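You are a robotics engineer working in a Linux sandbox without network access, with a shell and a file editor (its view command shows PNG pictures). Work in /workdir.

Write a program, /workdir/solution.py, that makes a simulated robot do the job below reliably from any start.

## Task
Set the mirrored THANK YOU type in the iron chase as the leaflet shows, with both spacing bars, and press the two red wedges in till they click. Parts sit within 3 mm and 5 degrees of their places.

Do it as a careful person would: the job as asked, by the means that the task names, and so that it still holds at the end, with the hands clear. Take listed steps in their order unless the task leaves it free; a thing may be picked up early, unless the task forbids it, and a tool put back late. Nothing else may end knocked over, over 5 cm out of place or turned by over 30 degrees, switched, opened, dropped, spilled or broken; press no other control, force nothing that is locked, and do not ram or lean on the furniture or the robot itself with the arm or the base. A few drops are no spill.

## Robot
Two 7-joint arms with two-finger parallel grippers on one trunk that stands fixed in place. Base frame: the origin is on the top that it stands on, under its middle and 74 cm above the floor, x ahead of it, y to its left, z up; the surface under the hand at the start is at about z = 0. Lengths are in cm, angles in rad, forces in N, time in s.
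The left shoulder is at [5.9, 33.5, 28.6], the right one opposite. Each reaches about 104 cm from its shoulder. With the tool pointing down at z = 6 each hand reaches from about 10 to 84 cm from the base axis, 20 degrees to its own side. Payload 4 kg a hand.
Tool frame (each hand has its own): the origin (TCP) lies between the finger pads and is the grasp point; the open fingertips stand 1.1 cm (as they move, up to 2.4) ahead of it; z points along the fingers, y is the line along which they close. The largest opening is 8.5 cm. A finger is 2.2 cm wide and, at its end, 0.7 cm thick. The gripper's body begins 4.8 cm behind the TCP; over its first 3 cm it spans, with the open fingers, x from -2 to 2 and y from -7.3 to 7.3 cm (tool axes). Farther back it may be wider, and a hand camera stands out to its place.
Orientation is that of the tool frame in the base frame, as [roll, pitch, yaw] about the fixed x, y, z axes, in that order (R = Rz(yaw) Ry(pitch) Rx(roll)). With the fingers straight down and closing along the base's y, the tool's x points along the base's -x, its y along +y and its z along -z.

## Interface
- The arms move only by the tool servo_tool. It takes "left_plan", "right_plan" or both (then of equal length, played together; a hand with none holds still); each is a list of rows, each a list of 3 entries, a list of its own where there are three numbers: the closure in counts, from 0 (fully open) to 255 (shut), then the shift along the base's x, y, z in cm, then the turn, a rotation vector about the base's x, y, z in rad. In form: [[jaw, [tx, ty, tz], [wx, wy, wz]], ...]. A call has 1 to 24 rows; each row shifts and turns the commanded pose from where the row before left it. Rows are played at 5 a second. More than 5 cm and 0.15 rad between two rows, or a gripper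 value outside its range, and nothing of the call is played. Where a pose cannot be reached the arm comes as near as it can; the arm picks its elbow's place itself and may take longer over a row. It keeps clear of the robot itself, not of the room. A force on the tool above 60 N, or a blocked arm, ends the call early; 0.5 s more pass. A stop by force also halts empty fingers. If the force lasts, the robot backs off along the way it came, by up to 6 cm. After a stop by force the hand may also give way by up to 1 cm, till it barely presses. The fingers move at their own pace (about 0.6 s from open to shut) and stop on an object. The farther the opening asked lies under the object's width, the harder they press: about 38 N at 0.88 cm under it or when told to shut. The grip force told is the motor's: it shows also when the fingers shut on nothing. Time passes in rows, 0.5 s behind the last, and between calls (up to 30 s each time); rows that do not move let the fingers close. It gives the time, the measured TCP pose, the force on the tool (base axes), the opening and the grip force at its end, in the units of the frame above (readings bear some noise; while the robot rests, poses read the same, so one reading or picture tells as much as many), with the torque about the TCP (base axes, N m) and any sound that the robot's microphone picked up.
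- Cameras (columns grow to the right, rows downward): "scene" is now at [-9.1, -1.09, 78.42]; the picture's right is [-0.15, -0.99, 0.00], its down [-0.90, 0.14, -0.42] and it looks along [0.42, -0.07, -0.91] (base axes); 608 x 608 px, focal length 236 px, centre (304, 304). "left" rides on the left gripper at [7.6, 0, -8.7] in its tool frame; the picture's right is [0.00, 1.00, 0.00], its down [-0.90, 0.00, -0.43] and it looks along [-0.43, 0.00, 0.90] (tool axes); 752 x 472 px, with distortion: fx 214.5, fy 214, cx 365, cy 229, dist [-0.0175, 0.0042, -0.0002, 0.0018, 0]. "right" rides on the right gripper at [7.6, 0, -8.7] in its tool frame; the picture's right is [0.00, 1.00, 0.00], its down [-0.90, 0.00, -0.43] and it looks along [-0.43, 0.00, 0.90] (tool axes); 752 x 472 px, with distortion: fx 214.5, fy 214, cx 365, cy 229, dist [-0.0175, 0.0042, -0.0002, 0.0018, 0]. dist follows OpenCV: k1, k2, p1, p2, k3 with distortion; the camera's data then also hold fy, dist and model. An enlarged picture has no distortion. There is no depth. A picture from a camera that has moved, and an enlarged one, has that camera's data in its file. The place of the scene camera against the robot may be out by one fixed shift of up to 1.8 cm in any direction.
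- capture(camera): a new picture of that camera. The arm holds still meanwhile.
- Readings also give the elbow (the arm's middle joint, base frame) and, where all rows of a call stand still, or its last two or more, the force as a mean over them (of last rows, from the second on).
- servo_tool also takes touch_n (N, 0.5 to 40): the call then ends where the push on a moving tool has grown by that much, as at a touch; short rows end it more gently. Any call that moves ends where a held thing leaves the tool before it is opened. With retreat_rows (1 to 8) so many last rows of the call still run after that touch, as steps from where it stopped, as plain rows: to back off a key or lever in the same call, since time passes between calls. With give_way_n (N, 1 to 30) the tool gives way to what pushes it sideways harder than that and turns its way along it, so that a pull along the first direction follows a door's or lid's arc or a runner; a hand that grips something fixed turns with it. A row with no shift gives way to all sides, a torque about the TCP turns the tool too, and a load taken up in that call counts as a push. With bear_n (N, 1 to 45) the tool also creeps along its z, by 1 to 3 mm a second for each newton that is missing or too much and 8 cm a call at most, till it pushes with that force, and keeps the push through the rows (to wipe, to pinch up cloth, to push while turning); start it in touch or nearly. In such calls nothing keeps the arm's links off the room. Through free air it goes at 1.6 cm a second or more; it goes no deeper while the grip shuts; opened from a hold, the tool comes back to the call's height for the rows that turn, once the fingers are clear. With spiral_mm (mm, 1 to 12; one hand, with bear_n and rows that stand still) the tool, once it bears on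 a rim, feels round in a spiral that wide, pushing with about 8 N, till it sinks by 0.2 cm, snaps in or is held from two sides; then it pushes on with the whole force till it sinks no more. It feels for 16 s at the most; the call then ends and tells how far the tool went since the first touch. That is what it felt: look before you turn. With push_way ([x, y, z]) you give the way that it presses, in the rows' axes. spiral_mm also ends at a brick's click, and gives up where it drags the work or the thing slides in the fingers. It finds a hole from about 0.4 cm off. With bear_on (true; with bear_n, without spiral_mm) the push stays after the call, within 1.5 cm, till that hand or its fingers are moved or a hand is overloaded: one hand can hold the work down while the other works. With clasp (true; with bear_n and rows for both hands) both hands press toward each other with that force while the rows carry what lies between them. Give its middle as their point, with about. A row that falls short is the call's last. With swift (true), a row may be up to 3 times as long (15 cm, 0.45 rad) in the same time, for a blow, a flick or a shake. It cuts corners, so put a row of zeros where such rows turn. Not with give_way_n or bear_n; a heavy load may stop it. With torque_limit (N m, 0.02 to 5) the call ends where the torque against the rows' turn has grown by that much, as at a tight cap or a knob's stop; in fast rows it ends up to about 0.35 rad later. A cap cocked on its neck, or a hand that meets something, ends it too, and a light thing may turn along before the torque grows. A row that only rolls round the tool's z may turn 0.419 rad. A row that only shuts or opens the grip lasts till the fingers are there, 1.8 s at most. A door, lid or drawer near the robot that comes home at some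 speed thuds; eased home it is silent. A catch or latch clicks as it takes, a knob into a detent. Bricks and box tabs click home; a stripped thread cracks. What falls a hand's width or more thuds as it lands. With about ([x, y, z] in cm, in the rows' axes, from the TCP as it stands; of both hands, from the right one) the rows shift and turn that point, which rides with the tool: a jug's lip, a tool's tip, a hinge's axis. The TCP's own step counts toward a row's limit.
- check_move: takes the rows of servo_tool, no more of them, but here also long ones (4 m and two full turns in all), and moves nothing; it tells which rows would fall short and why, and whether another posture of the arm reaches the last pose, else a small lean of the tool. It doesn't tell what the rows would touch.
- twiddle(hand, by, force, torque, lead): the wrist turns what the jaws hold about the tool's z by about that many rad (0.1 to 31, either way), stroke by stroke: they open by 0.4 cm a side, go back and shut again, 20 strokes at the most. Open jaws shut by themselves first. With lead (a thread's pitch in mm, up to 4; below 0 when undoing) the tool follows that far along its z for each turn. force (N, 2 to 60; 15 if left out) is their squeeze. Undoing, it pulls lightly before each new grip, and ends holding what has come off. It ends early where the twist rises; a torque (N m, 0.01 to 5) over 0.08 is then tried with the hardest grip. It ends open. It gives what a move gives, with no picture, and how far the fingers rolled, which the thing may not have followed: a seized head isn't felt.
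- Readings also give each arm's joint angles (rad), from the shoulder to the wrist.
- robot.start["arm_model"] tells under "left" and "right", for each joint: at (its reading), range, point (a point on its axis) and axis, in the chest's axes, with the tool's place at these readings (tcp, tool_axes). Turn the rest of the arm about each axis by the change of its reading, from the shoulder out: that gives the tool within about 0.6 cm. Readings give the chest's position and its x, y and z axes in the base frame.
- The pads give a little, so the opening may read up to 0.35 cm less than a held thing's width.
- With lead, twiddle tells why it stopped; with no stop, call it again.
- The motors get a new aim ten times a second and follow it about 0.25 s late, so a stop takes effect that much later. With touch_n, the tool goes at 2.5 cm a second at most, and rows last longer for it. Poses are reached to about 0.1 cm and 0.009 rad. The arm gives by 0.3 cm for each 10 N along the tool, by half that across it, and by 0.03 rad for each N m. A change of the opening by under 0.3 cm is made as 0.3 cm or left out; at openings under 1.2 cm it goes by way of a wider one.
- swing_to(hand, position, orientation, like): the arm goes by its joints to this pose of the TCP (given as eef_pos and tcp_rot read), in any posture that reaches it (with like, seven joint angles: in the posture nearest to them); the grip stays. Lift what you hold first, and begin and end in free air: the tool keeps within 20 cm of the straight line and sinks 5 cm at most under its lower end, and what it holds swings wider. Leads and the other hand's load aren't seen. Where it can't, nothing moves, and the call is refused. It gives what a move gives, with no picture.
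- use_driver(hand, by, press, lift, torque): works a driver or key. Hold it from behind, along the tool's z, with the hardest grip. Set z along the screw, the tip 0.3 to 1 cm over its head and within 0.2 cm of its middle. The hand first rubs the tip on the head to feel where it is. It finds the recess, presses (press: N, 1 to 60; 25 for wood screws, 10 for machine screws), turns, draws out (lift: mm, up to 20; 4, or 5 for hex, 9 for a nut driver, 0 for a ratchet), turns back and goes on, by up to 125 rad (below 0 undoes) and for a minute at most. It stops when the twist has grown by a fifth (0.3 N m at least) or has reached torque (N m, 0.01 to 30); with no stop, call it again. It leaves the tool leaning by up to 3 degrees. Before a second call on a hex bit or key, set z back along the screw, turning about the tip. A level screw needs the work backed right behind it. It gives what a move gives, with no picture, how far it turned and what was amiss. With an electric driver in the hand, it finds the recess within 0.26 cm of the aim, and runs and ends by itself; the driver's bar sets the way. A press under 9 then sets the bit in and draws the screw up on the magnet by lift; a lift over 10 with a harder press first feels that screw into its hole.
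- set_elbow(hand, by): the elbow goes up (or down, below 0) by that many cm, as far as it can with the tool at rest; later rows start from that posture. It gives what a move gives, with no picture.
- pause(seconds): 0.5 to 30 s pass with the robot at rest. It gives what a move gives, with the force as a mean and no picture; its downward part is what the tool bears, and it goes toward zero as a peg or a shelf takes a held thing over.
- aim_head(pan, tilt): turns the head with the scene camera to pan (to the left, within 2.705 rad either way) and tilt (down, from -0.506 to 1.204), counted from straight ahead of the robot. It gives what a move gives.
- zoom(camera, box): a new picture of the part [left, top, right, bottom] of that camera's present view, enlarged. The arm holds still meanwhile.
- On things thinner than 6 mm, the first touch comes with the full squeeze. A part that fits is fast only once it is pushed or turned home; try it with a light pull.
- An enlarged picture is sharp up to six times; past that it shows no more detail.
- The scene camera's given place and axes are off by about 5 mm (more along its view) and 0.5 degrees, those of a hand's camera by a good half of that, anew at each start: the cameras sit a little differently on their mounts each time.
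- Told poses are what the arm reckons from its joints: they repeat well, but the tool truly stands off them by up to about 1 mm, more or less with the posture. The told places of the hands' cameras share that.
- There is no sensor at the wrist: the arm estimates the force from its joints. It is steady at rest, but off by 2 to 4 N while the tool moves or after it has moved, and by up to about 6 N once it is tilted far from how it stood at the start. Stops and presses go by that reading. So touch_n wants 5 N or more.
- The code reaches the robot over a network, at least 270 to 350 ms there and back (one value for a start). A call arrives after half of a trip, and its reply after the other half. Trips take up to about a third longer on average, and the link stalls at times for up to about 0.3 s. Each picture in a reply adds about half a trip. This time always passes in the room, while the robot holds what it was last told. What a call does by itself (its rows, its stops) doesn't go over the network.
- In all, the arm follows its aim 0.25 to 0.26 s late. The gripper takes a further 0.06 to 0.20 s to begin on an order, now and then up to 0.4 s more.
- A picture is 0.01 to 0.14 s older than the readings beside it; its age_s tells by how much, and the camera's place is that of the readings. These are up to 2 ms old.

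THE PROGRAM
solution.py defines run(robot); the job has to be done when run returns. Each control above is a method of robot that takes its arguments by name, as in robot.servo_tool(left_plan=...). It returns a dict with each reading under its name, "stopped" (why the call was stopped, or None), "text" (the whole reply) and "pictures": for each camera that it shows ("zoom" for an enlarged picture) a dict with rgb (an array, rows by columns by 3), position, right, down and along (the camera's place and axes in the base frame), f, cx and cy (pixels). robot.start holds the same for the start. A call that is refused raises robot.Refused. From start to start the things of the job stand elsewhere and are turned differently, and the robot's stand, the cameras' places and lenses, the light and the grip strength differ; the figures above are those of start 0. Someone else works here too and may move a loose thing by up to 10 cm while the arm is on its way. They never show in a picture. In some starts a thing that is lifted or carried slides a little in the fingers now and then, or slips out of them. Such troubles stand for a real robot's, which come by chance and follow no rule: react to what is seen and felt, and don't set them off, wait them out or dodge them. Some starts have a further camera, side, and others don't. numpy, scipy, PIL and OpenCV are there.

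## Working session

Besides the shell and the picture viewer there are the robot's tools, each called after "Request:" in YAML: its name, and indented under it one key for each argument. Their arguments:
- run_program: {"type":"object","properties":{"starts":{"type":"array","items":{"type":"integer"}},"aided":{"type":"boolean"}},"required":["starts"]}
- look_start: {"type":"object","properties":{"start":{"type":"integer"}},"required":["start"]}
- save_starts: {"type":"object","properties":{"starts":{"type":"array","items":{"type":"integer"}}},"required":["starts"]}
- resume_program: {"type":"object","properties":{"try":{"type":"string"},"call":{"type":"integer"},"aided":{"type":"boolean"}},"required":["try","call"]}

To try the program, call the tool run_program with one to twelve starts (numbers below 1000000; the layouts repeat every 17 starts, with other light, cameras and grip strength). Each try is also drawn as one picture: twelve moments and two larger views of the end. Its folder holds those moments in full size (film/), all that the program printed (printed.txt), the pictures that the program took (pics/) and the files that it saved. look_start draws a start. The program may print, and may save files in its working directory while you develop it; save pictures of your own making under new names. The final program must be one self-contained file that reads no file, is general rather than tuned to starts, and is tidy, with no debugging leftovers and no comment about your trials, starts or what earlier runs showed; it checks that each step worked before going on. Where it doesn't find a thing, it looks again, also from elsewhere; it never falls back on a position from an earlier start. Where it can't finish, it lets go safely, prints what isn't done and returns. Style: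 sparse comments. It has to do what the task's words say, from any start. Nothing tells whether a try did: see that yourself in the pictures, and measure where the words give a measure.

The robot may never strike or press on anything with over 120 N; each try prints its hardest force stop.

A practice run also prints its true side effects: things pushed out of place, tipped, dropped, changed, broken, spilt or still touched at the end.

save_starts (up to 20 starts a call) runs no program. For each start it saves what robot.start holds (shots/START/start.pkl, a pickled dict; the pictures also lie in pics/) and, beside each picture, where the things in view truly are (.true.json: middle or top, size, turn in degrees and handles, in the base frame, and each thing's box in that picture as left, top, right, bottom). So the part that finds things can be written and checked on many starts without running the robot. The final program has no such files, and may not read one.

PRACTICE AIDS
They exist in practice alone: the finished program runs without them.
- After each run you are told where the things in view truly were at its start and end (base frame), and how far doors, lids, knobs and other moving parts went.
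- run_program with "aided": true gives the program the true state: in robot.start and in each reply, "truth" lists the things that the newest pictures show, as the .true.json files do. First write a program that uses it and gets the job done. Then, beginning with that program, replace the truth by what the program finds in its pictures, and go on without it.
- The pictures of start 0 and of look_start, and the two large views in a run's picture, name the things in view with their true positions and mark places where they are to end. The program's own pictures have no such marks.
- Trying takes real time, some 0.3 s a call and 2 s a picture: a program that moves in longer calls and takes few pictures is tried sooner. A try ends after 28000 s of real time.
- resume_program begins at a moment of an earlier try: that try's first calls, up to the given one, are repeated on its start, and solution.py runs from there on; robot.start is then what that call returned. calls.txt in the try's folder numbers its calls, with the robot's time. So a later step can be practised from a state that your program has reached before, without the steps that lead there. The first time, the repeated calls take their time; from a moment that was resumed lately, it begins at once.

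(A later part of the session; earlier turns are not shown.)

```bash
cd /workdir && cat src/c_vision.py
```

```text
# ---------------------------------------------------------------- pictures

class Picture:
    def __init__(self, data):
        self.rgb = data["rgb"].astype(np.float32)
        axes = Rotation.from_matrix(np.stack([data[k] for k in ("right", "down", "along")], 1))
        self.camera = self.told = pose(data["position"], axes.as_matrix())
        self.focal = data["f"]
        self.centre = np.array([data["cx"], data["cy"]]) - 0.5
        self.size = np.array(self.rgb.shape[1::-1])
        self.hidden = np.zeros(self.rgb.shape[:2], np.uint8)

    @property
    def eye(self):
        return self.camera[:3, 3]

    def project(self, points, camera=None):
        local = carry(inverse(self.camera if camera is None else camera), points)
        return local[..., :2] / np.maximum(local[..., 2:], 1e-3) * self.focal + self.centre

    def scale(self, point):
        return self.focal / np.linalg.norm(point - self.eye)

    def sample(self, pixels, image=None):
        pixels = np.clip(pixels, -9, 9999).astype(np.float32)
        return cv2.remap(self.rgb if image is None else image, pixels, None, cv2.INTER_LINEAR,
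                         borderMode=cv2.BORDER_REPLICATE)

    def hide(self, solids):
        for corners in solids:
            pixels = np.clip(self.project(corners), -3e4, 3e4).astype(np.int32)
            cv2.fillConvexPoly(self.hidden, cv2.convexHull(pixels), 1)
        self.hidden = cv2.dilate(self.hidden, np.ones((5, 5), np.uint8))

    def shows(self, pixels, border=4):
        inside = np.all((pixels >= border) & (pixels < self.size - border), -1)
        index = np.clip(pixels, 0, self.size - 1).astype(int)
        return inside & (self.hidden[index[..., 1], index[..., 0]] == 0)

    def plan_view(self, plane, half, cell):
        """Resample the square round a plane's origin as seen from straight above it."""
        steps = np.arange(-half, half + 1) * cell
        pixels = self.project(carry(plane, lifted(np.stack(np.meshgrid(steps, steps), -1), 0)))
        blur = 0.4 * cell * self.scale(plane[:3, 3])
        source = cv2.GaussianBlur(self.rgb, (0, 0), blur) if blur > 0.6 else self.rgb
        return self.sample(pixels, source), pixels


def tones(rgb):
    return np.log(rgb + 12) @ TONES.T


def coarse_match(picture, shapes, guess, reach, swing, cell=0.1):
    """Slide and turn each shape's outline over the picture. Gives (score, shape, pose), best first."""
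    level = shapes[0].height
    plane = guess @ pose((0, 0, level))
    slide = int(math.ceil(reach / cell))
    half = slide + int((max(s.radius for s in shapes) + 2.5) / cell)
    view, pixels = picture.plan_view(plane, half, cell)
    seen = picture.shows(pixels)
    tone = cv2.GaussianBlur(tones(view), (0, 0), 0.8)
    slope = np.stack([cv2.Sobel(tone, -1, 1, 0), cv2.Sobel(tone, -1, 0, 1)], -1) / 8
    slope /= np.linalg.norm(slope, axis=-1, keepdims=True) + EDGE_FLOOR[:, None]
    angles = np.arange(24) * math.tau / 24
    fit = np.einsum("yxkd,db->kbyx", slope, np.float32([np.cos(angles), np.sin(angles)]))
    fit[CREASE] = np.abs(fit[CREASE])
    fit = np.where(seen, np.maximum(fit, 0) ** 2, np.float32(0.2)).astype(np.float32)
    windows = sliding_window_view(fit, (2 * slide + 1,) * 2, (2, 3))
    eye = carry(inverse(guess), picture.eye)
    found = []
    for shape in shapes:
        span = min(swing, math.pi / shape.symmetry)
        count = 2 * int(math.ceil(span * shape.radius / (1.6 * cell))) + 1
        best = (-1.0, shape, guess)
        for yaw in np.linspace(-span, span, count):
            frame = pose(yaw=yaw)
            points, tangents, kinds = shape.edges(carry(inverse(frame), eye))
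            if len(points) < 8:
                continue
            keep = np.linspace(0, len(points) - 1, min(len(points), 110)).astype(int)
            ends = carry(frame, [points[keep], points[keep] + 0.01 * tangents[keep]])
            flat = eye[:2] + (ends[..., :2] - eye[:2]) * (eye[2] - level) / (eye[2] - ends[..., 2:])
            way = flat[1] - flat[0]
            bins = np.rint(np.arctan2(way[:, 0], -way[:, 1]) * 24 / math.tau).astype(int) % 24
            at = np.clip(np.rint(flat[0] / cell).astype(int) + half - slide, 0, 2 * (half - slide))
            score = np.tensordot(EDGE_WEIGHT[kinds[keep]], windows[kinds[keep], bins, at[:, 1], at[:, 0]], 1)
            score /= EDGE_WEIGHT[kinds[keep]].sum()
            row, column = np.unravel_index(score.argmax(), score.shape)
            if score[row, column] > best[0]:
                place = ((column - slide) * cell, (row - slide) * cell, 0)
                best = (float(score[row, column]), shape, guess @ pose(place, yaw=yaw))
        found.append(best)
    return sorted(found, key=lambda item: -item[0])


def trace_edges(picture, shape, frame, reach):
    """Look for each model edge point along its normal in the picture."""
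    points, tangents, kinds = shape.edges(carry(inverse(frame), picture.eye))
    pixels = picture.project(carry(frame, points))
    keep = picture.shows(pixels)
    if keep.sum() < 8:
        return None
    points, tangents, kinds, pixels = points[keep], tangents[keep], kinds[keep], pixels[keep]
    way = picture.project(carry(frame, points + 0.01 * tangents)) - pixels
    way /= np.linalg.norm(way, axis=1, keepdims=True) + 1e-9
    inward = way[:, ::-1] * [1, -1]
    steps = np.arange(-int(2 * reach) - 6, int(2 * reach) + 7) / 2
    lines = pixels[:, None] + steps[:, None] * inward[:, None]
    spread = np.clip(0.03 * picture.scale(frame[:3, 3]), 0.5, 2.5)
    profile = np.mean([picture.sample(lines + k * spread * way[:, None]) for k in (-1, -0.5, 0, 0.5, 1)], 0)
    strength = np.linalg.norm(gaussian_filter1d(profile, 1.6, 1, order=1), axis=2)
    strength /= np.sqrt(profile.mean((1, 2))[:, None] + 10)
    rise = gaussian_filter1d(tones(profile), 3.0, 1, order=1)[np.arange(len(kinds)), :, kinds]
    gate = np.where(kinds[:, None] == CREASE, 1, np.clip(rise / 0.008, 0, 1))
    peak = (strength >= np.roll(strength, 1, 1)) & (strength > np.roll(strength, -1, 1))
    merit = np.sqrt(strength) * gate * peak * np.exp(-0.5 * (steps / reach) ** 2) * (np.abs(steps) <= reach)
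    best, rows = np.clip(merit.argmax(1), 1, len(steps) - 2), np.arange(len(kinds))
    before, top, after = (strength[rows, best + k] for k in (-1, 0, 1))
    shift = steps[best] + 0.25 * (before - after) / np.minimum(before - 2 * top + after, -1e-6)
    hit = (merit[rows, best] > 0) & (top * gate[rows, best] > 0.07)
    return dict(points=points[hit], pixels=(pixels + shift[:, None] * inward)[hit], normals=inward[hit],
                kinds=kinds[hit], tried=kinds)


def edge_errors(picture, frame, edges, camera=None):
    return np.sum((picture.project(carry(frame, edges["points"]), camera) - edges["pixels"]) * edges["normals"], 1)


class Sighting:
    def __init__(self, shape, frame, support, picture, edges):
        self.shape, self.pose, self.support, self.picture, self.edges = shape, frame, support, picture, edges


def fine_fit(picture, shape, guess, slack, start=None, first=0.16):
    """Fit a pose to the picture's edges; slack is how far it may stray from the guess, in six axes."""
    scale = picture.scale(guess[:3, 3])
    change = np.zeros(6)
    if start is not None:
        lead = inverse(guess) @ start
        change = np.r_[lead[:3, 3], rotvec(lead[:3, :3])]
    for reach in (first, 0.6 * first, 0.06, 0.04):
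        reach = max(reach * scale, 1.6)
        edges = trace_edges(picture, shape, guess @ offset(change), reach)
        if edges is None or len(edges["points"]) < 8:
            return Sighting(shape, guess, 0.0, picture, None)
        for _ in range(4):
            errors = edge_errors(picture, guess @ offset(change), edges)
            slopes = np.stack([edge_errors(picture, guess @ offset(change + 1e-4 * e), edges) - errors
                               for e in np.eye(6)], 1) / 1e-4
            weights = EDGE_WEIGHT[edges["kinds"]] / (1 + (errors / (0.3 * reach)) ** 2) / max(1, 0.3 * reach) ** 2
            stiffness = 1 / np.square(slack)
            change -= np.linalg.solve(slopes.T * weights @ slopes + np.diag(stiffness),
                                      slopes.T @ (weights * errors) + stiffness * change)
    frame = guess @ offset(change)
    close = np.abs(edge_errors(picture, frame, edges)) < max(0.9, 0.022 * scale)
    support = EDGE_WEIGHT[edges["kinds"][close]].sum() / EDGE_WEIGHT[edges["tried"]].sum()
    total = len(shape.edges(carry(inverse(frame), picture.eye))[0])
    support *= min(1.0, len(edges["tried"]) / (shape.least_seen * total))
    return Sighting(shape, frame, float(support), picture, edges)


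def fit_mount(sightings, mount):
    """Find how a hand camera sits on its mount from several sightings of one thing at rest."""
    first = sightings[0].pose
    rest = pose([*first[:2, 3], 0], yaw=heading(first))

    def errors(x):
        frame = rest @ offset([x[6], x[7], x[8], 0, 0, x[9]])
        parts = [edge_errors(s.picture, frame, s.edges, s.picture.told @ offset(x[:6])) for s in sightings]
        soft = np.concatenate(parts)
        soft = np.sign(soft) * np.sqrt(np.log1p(soft ** 2) + 0.01 * np.abs(soft))
        return np.r_[soft, x[:6] / MOUNT_SLACK, x[8] / 0.005]

    x = least_squares(errors, np.r_[mount, np.zeros(4)], x_scale=np.r_[MOUNT_SLACK, 0.1, 0.1, 0.1, 0.01]).x
    return x[:6], rest @ offset([x[6], x[7], x[8], 0, 0, x[9]])


def locate(picture, shape, guess, reach, swing=0.12, slack=ON_TABLE, first=0.16):
    """Find a shape within some reach of where it is expected, trying other heights and leans if need be."""
    cell = 0.1 if shape.radius < 4 else 0.15
    leads = [sign * slack[k] * np.eye(6)[k] for k in (2, 3, 4) if slack[k] > 0.1 for sign in (-1, 1)]
    best = fine_fit(picture, shape, guess, slack, None, 0.1)
    for lead in [np.zeros(6)] + leads:
        if best.support >= 0.85:
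            break
        start = coarse_match(picture, [shape], guess @ offset(lead), reach, swing, cell)[0][2]
        fit = fine_fit(picture, shape, guess, slack, start, first)
        if fit.support > best.support + 0.06:
            best = fit
    return best


def redness(sighting):
    shape = sighting.shape
    top = lifted(rectangle(*shape.size[:2]) * np.linspace(0.2, 0.8, 4)[:, None, None], shape.height)
    colour = np.log(sighting.picture.sample(sighting.picture.project(carry(sighting.pose, top))) + 12)
    return float(np.median(colour @ [1, -1.5, 0.5]))


def has_its_colour(sighting):
    low, high = {BAR: (0.08, 0.55), WEDGE: (0.12, 9)}.get(sighting.shape, (-9, 0.5))
    return low < redness(sighting) < high


def identify(picture, place, reach=1.5, slack=ON_TABLE):
    """The part that stands near a place, as far as the picture tells."""
    guess = pose(place)
    options = (coarse_match(picture, list(BLOCKS.values()), guess, reach, math.pi)[:3]
               + coarse_match(picture, [WEDGE], guess, reach, math.pi)
               + coarse_match(picture, [BAR], guess, 6.5, math.pi, 0.2))
    fits = [fine_fit(picture, shape, frame, slack, first=0.25 if shape is BAR else 0.16)
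            for score, shape, frame in options if score > 0.3]
    log("    id", place[:2], [(o[1].name, round(o[0], 2)) for o in options], [(s.shape.name, round(s.support, 2), round(redness(s), 2)) for s in fits], level=2)  #DBG
    return max(filter(has_its_colour, fits), key=lambda s: s.support, default=None)


def find_chase(picture, place, shape=CHASE):
    score, _, frame = coarse_match(picture, [shape], pose(place), 3.0, math.pi, 0.25)[0]
    log("    chase?", place[:2], score, level=2)  #DBG
    if score < 0.3:
        return None
    return max((locate(picture, shape, frame @ pose(yaw=k * math.pi / 2), 0.8, 0.03, ROUGH, 0.3) for k in range(4)),
               key=lambda s: s.support)
```

```bash
cd /workdir && cat src/d_table.py src/e_arm.py
```

```text
# ---------------------------------------------------------------- the table

CELL = 0.5
CORNER = np.array([-15.0, -80.0])
CELLS = lifted(np.stack(np.meshgrid(np.arange(200), np.arange(400), indexing="ij"), -1) * CELL + CORNER, 0)


def disc(radius):
    steps = np.arange(-int(radius / CELL), int(radius / CELL) + 1) * CELL
    return (np.hypot(*np.meshgrid(steps, steps)) <= radius).astype(np.uint8)


def grown(mask, radius):
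    return cv2.dilate(mask.astype(np.uint8), disc(radius)) > 0


def shrunk(mask, radius):
    return ~grown(~mask, radius)


def spread(values, kernel):
    return cv2.filter2D(values.astype(np.float32), -1, kernel.astype(np.float32) / kernel.sum())


def ring_kernel(inner, outer):
    hole = disc(inner)
    return disc(outer) - np.pad(hole, (len(disc(outer)) - len(hole)) // 2)


def peaks(response, least, apart):
    tops = (response >= cv2.dilate(response, disc(apart))) & (response > least)
    found = []
    for point in CELLS[tops][np.argsort(-response[tops])]:
        if all(np.linalg.norm(point - other) > apart for other in found):
            found.append(point)
    return found


def footprint(points):
    mask = np.zeros(CELLS.shape[:2], np.uint8)
    index = np.int32(np.rint((points[:, :2] - CORNER) / CELL))
    return cv2.fillConvexPoly(mask, cv2.convexHull(index[:, ::-1].copy()), 1) > 0


def on_level(point, eye, z):
    """Where the sight line through a point meets a level."""
    return eye + (point - eye) * (z - eye[2]) / (point[..., 2:] - eye[2])


def joined(mask, seeds):
    """The patches of a mask that reach the seeds, or its largest patch."""
    count, labels = cv2.connectedComponents(shrunk(mask, 0.5).astype(np.uint8), connectivity=4)
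    votes = np.bincount(labels[seeds] if seeds.any() else labels.ravel(), minlength=count)
    votes[0] = 0
    return mask & grown((votes >= (20 if seeds.any() else max(votes.max(), 1)))[labels], 0.75)


class TableView:
    """A picture laid out on the table's plane and sorted into green top, glare and the rest."""

    def __init__(self, picture, known):
        pixels = picture.project(CELLS)
        colour = picture.sample(pixels, cv2.GaussianBlur(picture.rgb, (0, 0), 0.8))
        self.eye, self.seen = picture.eye, picture.shows(pixels)
        self.light = np.log(colour[..., 1] + 12)
        green = np.log(colour + 12) @ [-0.7, 1, -0.3]
        self.glare = self.seen & (colour.min(-1) > 205) & (colour[..., 1] > 248)
        sample = green[known & self.seen & ~self.glare]
        level = np.clip(np.median(sample) - 0.075, -0.05, 0.07) if len(sample) > 200 else 0.06
        self.plain = self.seen & (green > level) & (colour[..., 0] < 246)

    def on_top(self, points, z):
        steep = [p for p in points if np.linalg.norm(p[:2] - self.eye[:2]) < 1.4 * self.eye[2]]
        return [on_level(p, self.eye, z) * [1, 1, 0] for p in steep]

    def spots(self, free, least):
        """Places where something small stands on the table."""
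        around = ring_kernel(3.0, 5.0)
        taken = self.seen & ~self.plain & ~self.glare
        response = spread(taken, disc(1.25)) - spread(taken, around)
        response *= (spread(free, around) > 0.25) & shrunk(self.seen, 2.0)
        return self.on_top(peaks(response, least, 2.6), 1.1)

    def frames(self, free):
        """Places with a light patch inside a dark ring."""
        dark = cv2.erode(self.light.astype(np.float32), disc(0.75))
        response = spread(dark, disc(4.5)) - spread(dark, ring_kernel(6.5, 8.0))
        response *= (spread(free, ring_kernel(11.0, 14.0)) > 0.4) & (spread(self.seen, disc(8.5)) > 0.9)
        return self.on_top(peaks(response, 0.2, 6.0)[:3], 1.5)


class Table:
    def __init__(self):
        self.top = np.zeros(CELLS.shape[:2], bool)
        self.free, self.ground = self.top, None

    @property
    def wall(self):
        """The y of the table's left edge, where a wall may rise."""
        return CELLS[shrunk(self.free, 1.0)][:, 1].max() + 1.0

    def add_overview(self, picture):
        view = TableView(picture, self.top)
        self.top = self.top | joined(view.plain | grown(shrunk(view.glare, 5.0), 5.0), self.top)
        self.mark_free(shrunk(self.top, 2.5))

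    def add(self, picture):
        view = TableView(picture, self.free)
        self.mark_free(joined(view.plain | (view.glare & shrunk(self.top, 0.5)), self.free))
        return view

    def mark_free(self, mask):
        self.free, self.ground = self.free | mask, None

    def mark_taken(self, mask):
        self.free, self.ground = self.free & ~mask, None

    def heights(self, things):
        """How high the hand has to stay over each cell. Wide unknown things count as tall."""
        if self.ground is None:
            taken = grown(shrunk(~self.free, 0.75), 1.0)
            wide = grown(shrunk(taken, 4.5), 6.0) & grown(taken, 1.5)
            depth = cv2.distanceTransform(wide.astype(np.uint8), cv2.DIST_L2, 3) * CELL
            self.ground = np.maximum(7.5 * taken, wide * np.minimum(6 + 4 * depth, 29))
            self.ground[CELLS[..., 1] > self.wall - 1.5] = 99
        heights = self.ground.copy()
        for corners in things:
            cells = grown(footprint(corners), 0.5)
            heights[cells] = np.maximum(heights[cells], corners[:, 2].max() + 0.3)
        return heights


def intrusion(heights, points):
    """How deep points reach into the things on the table, summed."""
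    index = np.clip(np.rint((points[..., :2] - CORNER) / CELL).astype(int), 0, np.array(heights.shape) - 1)
    return np.clip(heights[index[..., 0], index[..., 1]] - points[..., 2], 0, 10).sum(-1)


# ---------------------------------------------------------------- the arms

POINT_DOWN = np.diag([1.0, -1.0, -1.0])
OPEN = 8.52
NEAREST, FARTHEST = 25.6, 71.8


class Trouble(Exception):
    """A step did not work out."""


def tool_pose(place, yaw, tilt=0.0):
    return pose(place, turn(UP * yaw) @ POINT_DOWN @ turn([0, tilt, 0]))


def raised(frame, by):
    return shifted(frame, UP * by)


def tip_reach(opening):
    """How far the fingertips stand ahead of the TCP; they swing on an arc."""
    return math.sqrt(5.7 ** 2 - (opening / 2 - 0.55) ** 2) - 3.26


def fingertips(opening):
    half = opening / 2
    return box((-1.1, 1.1), (-half - 0.75, -half, half, half + 0.75), (tip_reach(opening),))


def hand_points(opening):
    """Points on the hull of the fingers, the camera and the wrist, in the tool frame."""
    half = opening / 2
    wrist = [(4.8 * math.cos(a), 4.8 * math.sin(a), z) for a in np.arange(6) * math.tau / 6 for z in (-11, -21, -31)]
    return np.r_[fingertips(opening), box((-1.1, 1.1), (-half - 1.8, half + 1.8), (tip_reach(opening) - 2.5,)),
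                 box((-2, 2), np.array([-1, 1]) * max(half + 3.2, 6.0), (-5.0,)),
                 box((6.5, 9.5), (-3, 0, 3), (-7.5,)), wrist]


def finger_solids(opening):
    """Convex pieces of the gripper that hide things from its camera, in the tool frame."""
    half, tip = opening / 2, tip_reach(opening)
    solids = [box((-3.8, 3.8), (-3.8, 3.8), (-6.0, -9.0))]
    for side in (-1, 1):
        solids.append(box((-1.2, 1.2), (side * (half - 0.04), side * (half + 0.9)), (tip + 0.1, tip - 3.8)))
        solids.append(box((-0.9, 0.9), (side * half, side * (half + 1.6)), (tip - 1.5, tip - 3.8)))
        solids.append(np.r_[box((-2, 2), (side * half, side * (half + 3.2)), (tip - 3.6,)),
                            box((-2, 2), (0, side * 7.3), (-7.5,))])
    return solids


def between(first, second, share):
    spin = rotvec(second[:3, :3] @ first[:3, :3].T)
    return pose(first[:3, 3] + share * (second[:3, 3] - first[:3, 3]), turn(share * spin) @ first[:3, :3])


class Link:
    def __init__(self, robot):
        self.robot, self.reading, self.clicks = robot, dict(robot.start), 0

    def call(self, control, **arguments):
        self.reading.update(getattr(self.robot, control)(**arguments))
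        self.clicks += bool(re.search(r"heard:.*(snap|click)", self.reading["text"]))
        return self.reading["stopped"]

    def zoom(self, camera, region):
        return self.robot.zoom(camera=camera, box=list(region))["pictures"]["zoom"]

    def overview(self):
        return Picture(self.robot.capture(camera="scene")["pictures"]["scene"])


class Arm:
    def __init__(self, link, side):
        self.link, self.side = link, side
        model = link.robot.start["arm_model"][side]
        points = np.array(model["point"] + [model["tcp"]]) + link.reading["chest position"]
        self.shoulder = np.array([*points[0, :2], points[1, 2]])
        self.upper, self.fore, self.hand = (np.linalg.norm(points[i + 2] - points[i]) for i in (1, 3, 5))
        self.mirror = -np.sign(model["axis"][0][2])
        self.lens = Picture(link.robot.start["pictures"][side])
        self.camera = inverse(self.pose) @ self.lens.told
        self.mount, self.calibrated = np.zeros(6), False
        self.aim, self.opening = self.pose, OPEN
        self.load = None

    @property
    def pose(self):
        reading = self.link.reading
        return pose(reading[self.side + "_eef_pos"],
                    Rotation.from_euler("xyz", reading[self.side + "_tcp_rot"]).as_matrix())

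    @property
    def width(self):
        return self.link.reading[self.side + "_grip_width"]

    @property
    def angles(self):
        return np.array(self.link.reading[self.side + "_joint angles"])

    def wrist(self, tool):
        return tool[:3, 3] - self.hand * tool[:3, 2] - self.shoulder

    def bearing(self, point):
        return math.atan2(point[1] - self.shoulder[1], point[0] - self.shoulder[0])

    def polar(self, radius, bearing, z):
        return np.array([self.shoulder[0] + radius * math.cos(bearing), self.shoulder[1] + radius * math.sin(bearing), z])

    def can_reach(self, tool):
        """Whether a pose is well within the joints' ranges with the elbow straight up."""
        wrist = self.wrist(tool)
        span = np.linalg.norm(wrist)
        if not NEAREST <= span <= FARTHEST:
            return False
        azimuth = math.atan2(wrist[1], wrist[0])
        bend = math.acos((span ** 2 - self.upper ** 2 - self.fore ** 2) / (2 * self.upper * self.fore))
        lean = (math.atan2(math.hypot(*wrist[:2]), wrist[2])
                - math.atan2(self.fore * math.sin(bend), self.upper + self.fore * math.cos(bend)))
        rest = (turn(UP * azimuth) @ turn([0, lean + bend, 0])).T @ tool[:3, :3]
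        roll, spin = math.atan2(rest[1, 2], rest[0, 2]), math.atan2(-rest[2, 1], rest[2, 0])
        return abs(azimuth) < 2.0 and abs(spin) < 2.7 and abs(roll) < 1.3 and rest[2, 2] > -0.32

    def coordinates(self, tool):
        wrist = self.wrist(tool)
        azimuth = math.atan2(wrist[1], wrist[0])
        axis = np.cross(-UP, tool[:3, 2])
        tilt = axis * math.acos(np.clip(-tool[2, 2], -1, 1)) / (np.linalg.norm(axis) + 1e-12)
        spin = wrap(heading(turn(-tilt) @ tool[:3, :3]) - azimuth)
        here = np.allclose(tool[:3, :3], self.aim[:3, :3]) and gap(tool, self.aim) < 1
        if here and abs(spin) > 2.2 and spin * self.mirror * self.angles[6] > 0:
            spin -= math.copysign(math.tau, spin)
        return np.array([*wrist[:2], tool[2, 3], *tilt[:2], spin])

    def path(self, start, goal, step):
        """Poses along a straight way that bends round the shoulder and keeps the last joint off its stops."""
        first, last = self.coordinates(start), self.coordinates(goal)
        nearest = min(NEAREST + 0.5, *(np.linalg.norm(self.wrist(t)) for t in (start, goal)))

        def at(share):
            x, y, z, *tilt, spin = first + share * (last - first)
            axes = turn([*tilt, 0]) @ turn(UP * (math.atan2(y, x) + spin)) @ POINT_DOWN
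            rise = z - self.hand * axes[2, 2] - self.shoulder[2]
            swell = max(1.0, math.sqrt(max(nearest ** 2 - rise ** 2, 0)) / math.hypot(x, y))
            return pose(self.shoulder + [x * swell, y * swell, rise] + self.hand * axes[:, 2], axes)

        shares = np.linspace(0, 1, 17)
        fine = np.array([at(s) for s in shares])
        shifts = np.linalg.norm(np.diff(fine[:, :3, 3], axis=0), axis=1)
        turns = np.linalg.norm(np.diff(fine[:, :3, :3], axis=0), axis=(1, 2)) / math.sqrt(2)
        cost = np.r_[0, np.cumsum(np.maximum(shifts / step, turns / 0.125) + 1e-9)]
        count = math.ceil(cost[-1])
        weights = np.r_[0.4, np.ones(count), 0.4] if count > 1 else np.ones(1)
        return [at(s) for s in np.interp(np.cumsum(weights) / weights.sum() * cost[-1], cost, shares)]

    def route(self, goals, step=4.0):
        poses = [self.aim]
        for goal in goals:
            poses += self.path(poses[-1], goal, step)
        return poses[1:]

    def rows(self, poses):
        """Rounded steps through the poses, and the poses that they add up to."""
        jaw = int(round(np.interp(self.opening, (0, 2.92, 3.52, 5.24, OPEN), (255, 167, 150, 100, 0))))
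        rows, track = [], [self.aim]
        for goal in poses:
            last = track[-1]
            shift = np.round(goal[:3, 3] - last[:3, 3], 2)
            spin = np.round(rotvec(goal[:3, :3] @ last[:3, :3].T), 3)
            rows.append([jaw, shift.tolist(), spin.tolist()])
            track.append(pose(last[:3, 3] + shift, turn(spin) @ last[:3, :3]))
        return rows, track

    def play(self, poses, **options):
        """Run through the poses. Gives why the arm stopped early, or None."""
        for part in np.array_split(np.array(poses), math.ceil(len(poses) / 24)):
            rows, track = self.rows(part)
            stopped = self.link.call("servo_tool", **{self.side + "_plan": rows}, **options)
            self.aim = track[-1]
            if stopped:
                log("   stop:", stopped[:110], self.link.reading[self.side + "_force"])  #DBG
                line = [between(a, b, s) for a, b in zip(track, track[1:]) for s in np.linspace(0, 1, 21)]
                now = self.pose
                self.aim = min(line, key=lambda p: np.linalg.norm((p - now) * [10, 10, 10, 1]))
                if np.linalg.norm(self.aim[:3, 3] - now[:3, 3]) > 0.4:
                    self.aim = now
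                return stopped
        return None

    def move(self, *goals, step=4.0):
        self.follow(self.route(goals, step))

    def follow(self, poses):
        """Move through free air."""
        stopped = self.play(poses)
        miss = np.linalg.norm(self.pose[:3, 3] - self.aim[:3, 3])
        log("   miss", 10 * (self.pose[:3, 3] - self.aim[:3, 3]), self.angles, level=2 if miss < 0.15 else 1)  #DBG
        if stopped or miss > 0.6:
            self.aim = self.pose
            raise Trouble(stopped or "the arm fell short")
        self.aim = between(self.aim, self.pose, 0.25)

    def feel(self, *goals, step=0.5, force=7.0):
        """Move till something is touched. Gives whether it was."""
        return bool(self.play(self.route(goals, step), touch_n=force))

    def grip(self, opening):
        self.opening = min(max(opening, 0), OPEN)
        self.play([self.aim])

    def clear_of_robot(self, poses):
        picks = np.unique(np.linspace(len(poses) - 1, 0, 24).round().astype(int))
        try:
            reply = self.link.robot.check_move(**{self.side + "_plan": self.rows([poses[i] for i in picks])[0]})
        except self.link.robot.Refused:
            return False
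        if "fall short" in reply["text"]: log("   check:", reply["text"][:200])  #DBG
        return "fall short" not in reply["text"]

    def look_at(self, points=None):
        """An undistorted picture, enlarged as far as it still holds the given points."""
        size = self.lens.size
        low, high = np.zeros(2), size
        if points is not None:
            pixels = np.clip(self.lens.project(points, self.pose @ self.camera @ offset(self.mount)), 0, size)
            low, high = pixels.min(0), pixels.max(0)
        half = size / 2 * np.clip(np.max((high - low) / size), 1 / 6, 1)
        middle = np.clip((low + high) / 2, half, size - half)
        region = [int(round(v)) for v in (*(middle - half), *(middle + half))]
        picture = Picture(self.link.zoom(self.side, region))
        picture.told = self.pose @ self.camera
        picture.camera = picture.told @ offset(self.mount)
        picture.hide([carry(self.pose, s) for s in finger_solids(self.width)])
        return picture
```

```bash
cd /workdir && cat src/f_bench.py
```

```text
# ---------------------------------------------------------------- looking round and getting about

ROWS = (("K", "N", "A", "H", "T"), ("heart", "U", "O", "Y", "star"))
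CARRY_Z, HIGH_Z = 4.0, 33.0
FOUND, SURE = 0.68, 0.8


class Part:
    def __init__(self, shape, frame, quality):
        self.shape, self.pose, self.quality = shape, frame, quality
        self.failed = []


class Slot:
    """A part's place in the chase, with the lowest level that the fingertips may have there."""

    def __init__(self, shape, x, y, tips, last=False):
        self.shape, self.pose, self.tips, self.last = shape, pose((x, y, FLOOR)), tips, last
        self.done = False


def lay_out():
    slots, y = [], HEAD_Y
    for row, tips in zip(ROWS, (RIM + 0.15, FLOOR + BAR.height + 0.15)):
        x = -INNER_X
        for name in row:
            width = BLOCKS[name].size[0]
            slots.append(Slot(BLOCKS[name], x + width / 2, y - BLOCK_DEPTH / 2, tips, name == row[-1]))
            x += width
        slots.append(Slot(BAR, 0, y - BLOCK_DEPTH - BAR.size[1] / 2, RIM + 0.13))
        y -= BLOCK_DEPTH + BAR.size[1]
    return slots + [Slot(WEDGE, x * np.mean(NOTCH_X), (y + NOTCH_Y) / 2, FLOOR + BAR.height + 0.1) for x in (-1, 1)]


class Bench:
    """What is known of the table, and the arms' ways across it."""

    def __init__(self, robot):
        self.link = Link(robot)
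        self.left, self.right = self.arms = [Arm(self.link, side) for side in ("left", "right")]
        self.table, self.slots = Table(), lay_out()
        self.chase, self.loose, self.parked = None, [], None

    def contents(self, but=None):
        return [(s.shape, self.chase @ s.pose) for s in self.slots if s.done and s is not but]

    def heights(self, but=None):
        things = [(p.shape, p.pose) for p in self.loose if p is not but]
        if self.chase is not None:
            things += [(CHASE, self.chase)] + self.contents()
        return self.table.heights([carry(frame, shape.corners) for shape, frame in things])

    def lacking(self, least):
        wanted = [s.shape for s in self.slots if not s.done]
        return [shape for shape in set(wanted)
                if sum(p.shape is shape and p.quality >= least for p in self.loose) < wanted.count(shape)]

    def account_for(self, shape, frame, eye):
        """A known thing no longer counts as an unknown obstacle."""
        corners = carry(frame, shape.hull(0.8))
        self.table.mark_free(footprint(np.r_[corners, on_level(corners, eye, 0)]))

    def note(self, sighting):
        frame = pose([*sighting.pose[:2, 3], 0], yaw=heading(sighting.pose))
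        rivals = [p for p in self.loose if gap(p.pose, frame) < 1.6]
        if all(p.quality < sighting.support for p in rivals):
            self.loose = [p for p in self.loose if p not in rivals] + [Part(sighting.shape, frame, sighting.support)]
            self.account_for(sighting.shape, frame, sighting.picture.eye)
            log("  found", sighting.shape.name, ps(frame), round(sighting.support, 2))  #DBG

    def explained(self, place):
        things = [(p.shape, p.pose) for p in self.loose if p.quality >= SURE]
        if self.chase is not None:
            things.append((CHASE, self.chase))
        return any(np.all(np.abs(carry(inverse(frame), place))[:2] < shape.size[:2] / 2 + 0.5)
                   for shape, frame in things)

    def look_round(self, arm, least=0.47, near=None):
        """Map what a hand camera shows and make out the things in it that are not yet known."""
        view = self.table.add(arm.look_at())
        if self.chase is None:
            self.look_for_chase(arm, view)
        spots = [s for s in view.spots(self.table.free, least) if near is None or np.linalg.norm(s - near) < 16]
        while spots := [s for s in spots if not self.explained(s)]:
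            group = [s for s in spots if np.linalg.norm(s - spots[0]) < 0.4 * view.eye[2]]
            picture = arm.look_at(np.concatenate([s + box((-3.5, 3.5), (-3.5, 3.5), (0, 2)) for s in group]))
            for spot in group:
                sighting = None if self.explained(spot) else identify(picture, spot, slack=self.slack(arm))
                if sighting and sighting.support >= FOUND:
                    self.note(sighting)
            spots = [s for s in spots if not any(s is g for g in group)]

    def look_for_chase(self, arm, view):
        for place in view.frames(self.table.free):
            sighting = find_chase(arm.look_at(place + box((-11, 11), (-11, 11), (0, 2))), place)
            log("  chase", sighting and (ps(sighting.pose), sighting.support))  #DBG
            if sighting and sighting.support >= SURE:
                self.chase = pose([*sighting.pose[:2, 3], 0], yaw=heading(sighting.pose))
                self.account_for(CHASE, self.chase, view.eye)
                return

    @staticmethod
    def slack(arm):
        return ON_TABLE if arm.calibrated else ROUGH

    def outermost(self, radius, margin):
        """The bearing farthest to the left at which the left hand keeps clear of the table's edge."""
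        return math.asin(np.clip((self.table.wall - margin - self.left.shoulder[1]) / radius, -0.7, 0.96))

    def viewpoints(self):
        for radius, z, tilt, lag in ((36, 33, 0, 0), (44, 31, 0.3, 0.3), (28, 29, -0.15, 0.15)):
            first = self.outermost(radius, 16) - lag
            for arm, bearings in ((self.left, np.arange(first, -1.45, -0.6)), (self.right, (0.4 - lag, 1.0 - lag))):
                for bearing in bearings:
                    yield arm, tool_pose(arm.polar(radius, bearing, z), bearing, tilt)

    def survey(self, enough):
        for count, (arm, view) in enumerate(self.viewpoints()):
            if enough(count):
                return
            try:
                self.travel(arm, view, OPEN)
            except Trouble:
                continue
            log(" view", arm.side, view[:3, 3])  #DBG
            self.look_round(arm, 0.47 if count < 6 else 0.3)
            if count in (0, 2):
                self.table.add_overview(self.link.overview())

    def first_look(self):
        self.table.add_overview(Picture(self.link.robot.start["pictures"]["scene"]))
        for arm in self.arms:
            self.look_round(arm)
        self.survey(lambda count: count >= 2 and self.chase is not None
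                    and not self.lacking(SURE if count < 6 else FOUND))

    def park(self, arm):
        if self.parked is not arm:
            bearing = min(0.9, self.outermost(30, 15)) if arm is self.left else -0.85
            self.go(arm, tool_pose(arm.polar(30, bearing, 44), bearing))
            self.parked = arm

    def travel(self, arm, goal, opening=None):
        self.park(self.right if arm is self.left else self.left)
        if opening is not None:
            arm.opening = opening
        self.go(arm, goal)

    def go(self, arm, goal):
        """Take the clearest of a few ways to a pose, keeping a load low."""
        points = hand_points(max(arm.opening, arm.width))
        if arm.load:
            points = np.r_[points, carry(inverse(arm.load.grip), arm.load.shape.corners)]
        heights = self.heights()

        def at_least(tool, z):
            return raised(tool, max(0.0, z - carry(tool, points)[:, 2].min()))

        def hub(tool):
            place = np.array([np.clip(tool[0, 3], 20, 36), *tool[1:3, 3]])
            radius = np.clip(np.linalg.norm((place - arm.shoulder)[:2]), 27, 68)
            place = arm.polar(radius, arm.bearing(place), place[2])
            return tool_pose(place, arm.bearing(place) + np.clip(arm.coordinates(tool)[5], -2.5, 2.5))

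        ways = []
        for level, penalty in ((CARRY_Z, 0 if arm.load else 1), (9.0, 2 if arm.load else 0), (HIGH_Z - 2, 12 if arm.load else 3)):
            first, last = at_least(arm.aim, level), at_least(goal, level)
            for middle in ([], [hub(last)], [hub(first)], [hub(first), hub(last)]):
                poses = np.array(arm.route([first, *middle, last, goal]))
                swept = np.einsum("nij,pj->npi", poses[:, :3, :3], points) + poses[:, None, :3, 3]
                stretch = max(np.linalg.norm(arm.wrist(p)) for p in poses) - FARTHEST - 0.5
                cost = intrusion(heights, swept).sum() + 0.1 * len(poses) + penalty + 50 * (stretch > 0)
                ways.append((cost, poses))
                log("    way", level, len(middle), round(cost, 1), level=3)  #DBG
        ways.sort(key=lambda way: way[0])
        for cost, poses in ways[:6]:
            if arm.clear_of_robot(poses):
                log("   go", arm.side, goal[:3, 3], "cost", round(cost - 0.1 * len(poses), 1), "top", poses[:, 2, 3].max().round(1), level=1 if cost - 0.1 * len(poses) > 3 else 2)  #DBG
                return arm.follow(poses)
        raise Trouble("there is no clear way")

    def vantages(self, arm, target, z):
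        """For each of several headings, a pose from which the camera looks down on a place."""
        heights, points, found = self.heights(), hand_points(OPEN), []
        for spin in (0.0, 0.8, -0.8, 1.6, -1.6, 2.4, -2.4):
            yaw = arm.bearing(target) + spin
            ahead = np.array([math.cos(yaw), math.sin(yaw), 0])
            for rise, back in itertools.product((0, 4, 8, 12), (4, 0, 8)):
                view = tool_pose(target * [1, 1, 0] - back * ahead + UP * (z + rise), yaw)
                if arm.can_reach(view) and intrusion(heights, carry(view, points)) < 1:
                    found.append((spin, view))
                    break
        return found

    def sight_chase(self, arm, reach=0.6):
        """Measure the chase from where the hand is now."""
        picture = arm.look_at(carry(self.chase, CHASE.hull(reach)))
        others = self.contents()
        if arm.load:
            others.append((arm.load.shape, arm.pose @ inverse(arm.load.grip)))
        sighting = locate(picture, CHASE.among(self.chase, others), self.chase, reach, 0.05, self.slack(arm), 0.25)
        log("  chase", ps(sighting.pose), round(sighting.support, 2), level=2 if sighting.support > .85 and gap(sighting.pose, self.chase) < .08 else 1)  #DBG
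        if sighting.support < FOUND:
            raise Trouble("the chase is not where it was")
        if arm.calibrated:
            self.chase = sighting.pose
        return sighting

    def calibrate(self, arm):
        """See the chase from three sides to find how the hand camera sits."""
        views = sorted(self.vantages(arm, self.chase[:3, 3], 10.0), key=lambda v: v[0])
        if len(views) < 2:
            raise Trouble("the chase is out of reach")
        sightings = []
        for index in np.unique(np.linspace(0, len(views) - 1, 3).round().astype(int)):
            self.travel(arm, views[index][1], OPEN)
            sightings.append(self.sight_chase(arm, 1.2))
        for _ in range(2):
            arm.mount, self.chase = fit_mount(sightings, arm.mount)
            for s in sightings:
                s.picture.camera = s.picture.told @ offset(arm.mount)
            again = [fine_fit(s.picture, s.shape, self.chase, ON_TABLE) for s in sightings]
            sightings = [new if new.edges else old for old, new in zip(sightings, again)]
        arm.calibrated = True
        log(" mount", arm.side, arm.mount * 1000, ps(self.chase), [(ps(s.pose), round(s.support, 2)) for s in sightings])  #DBG
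```

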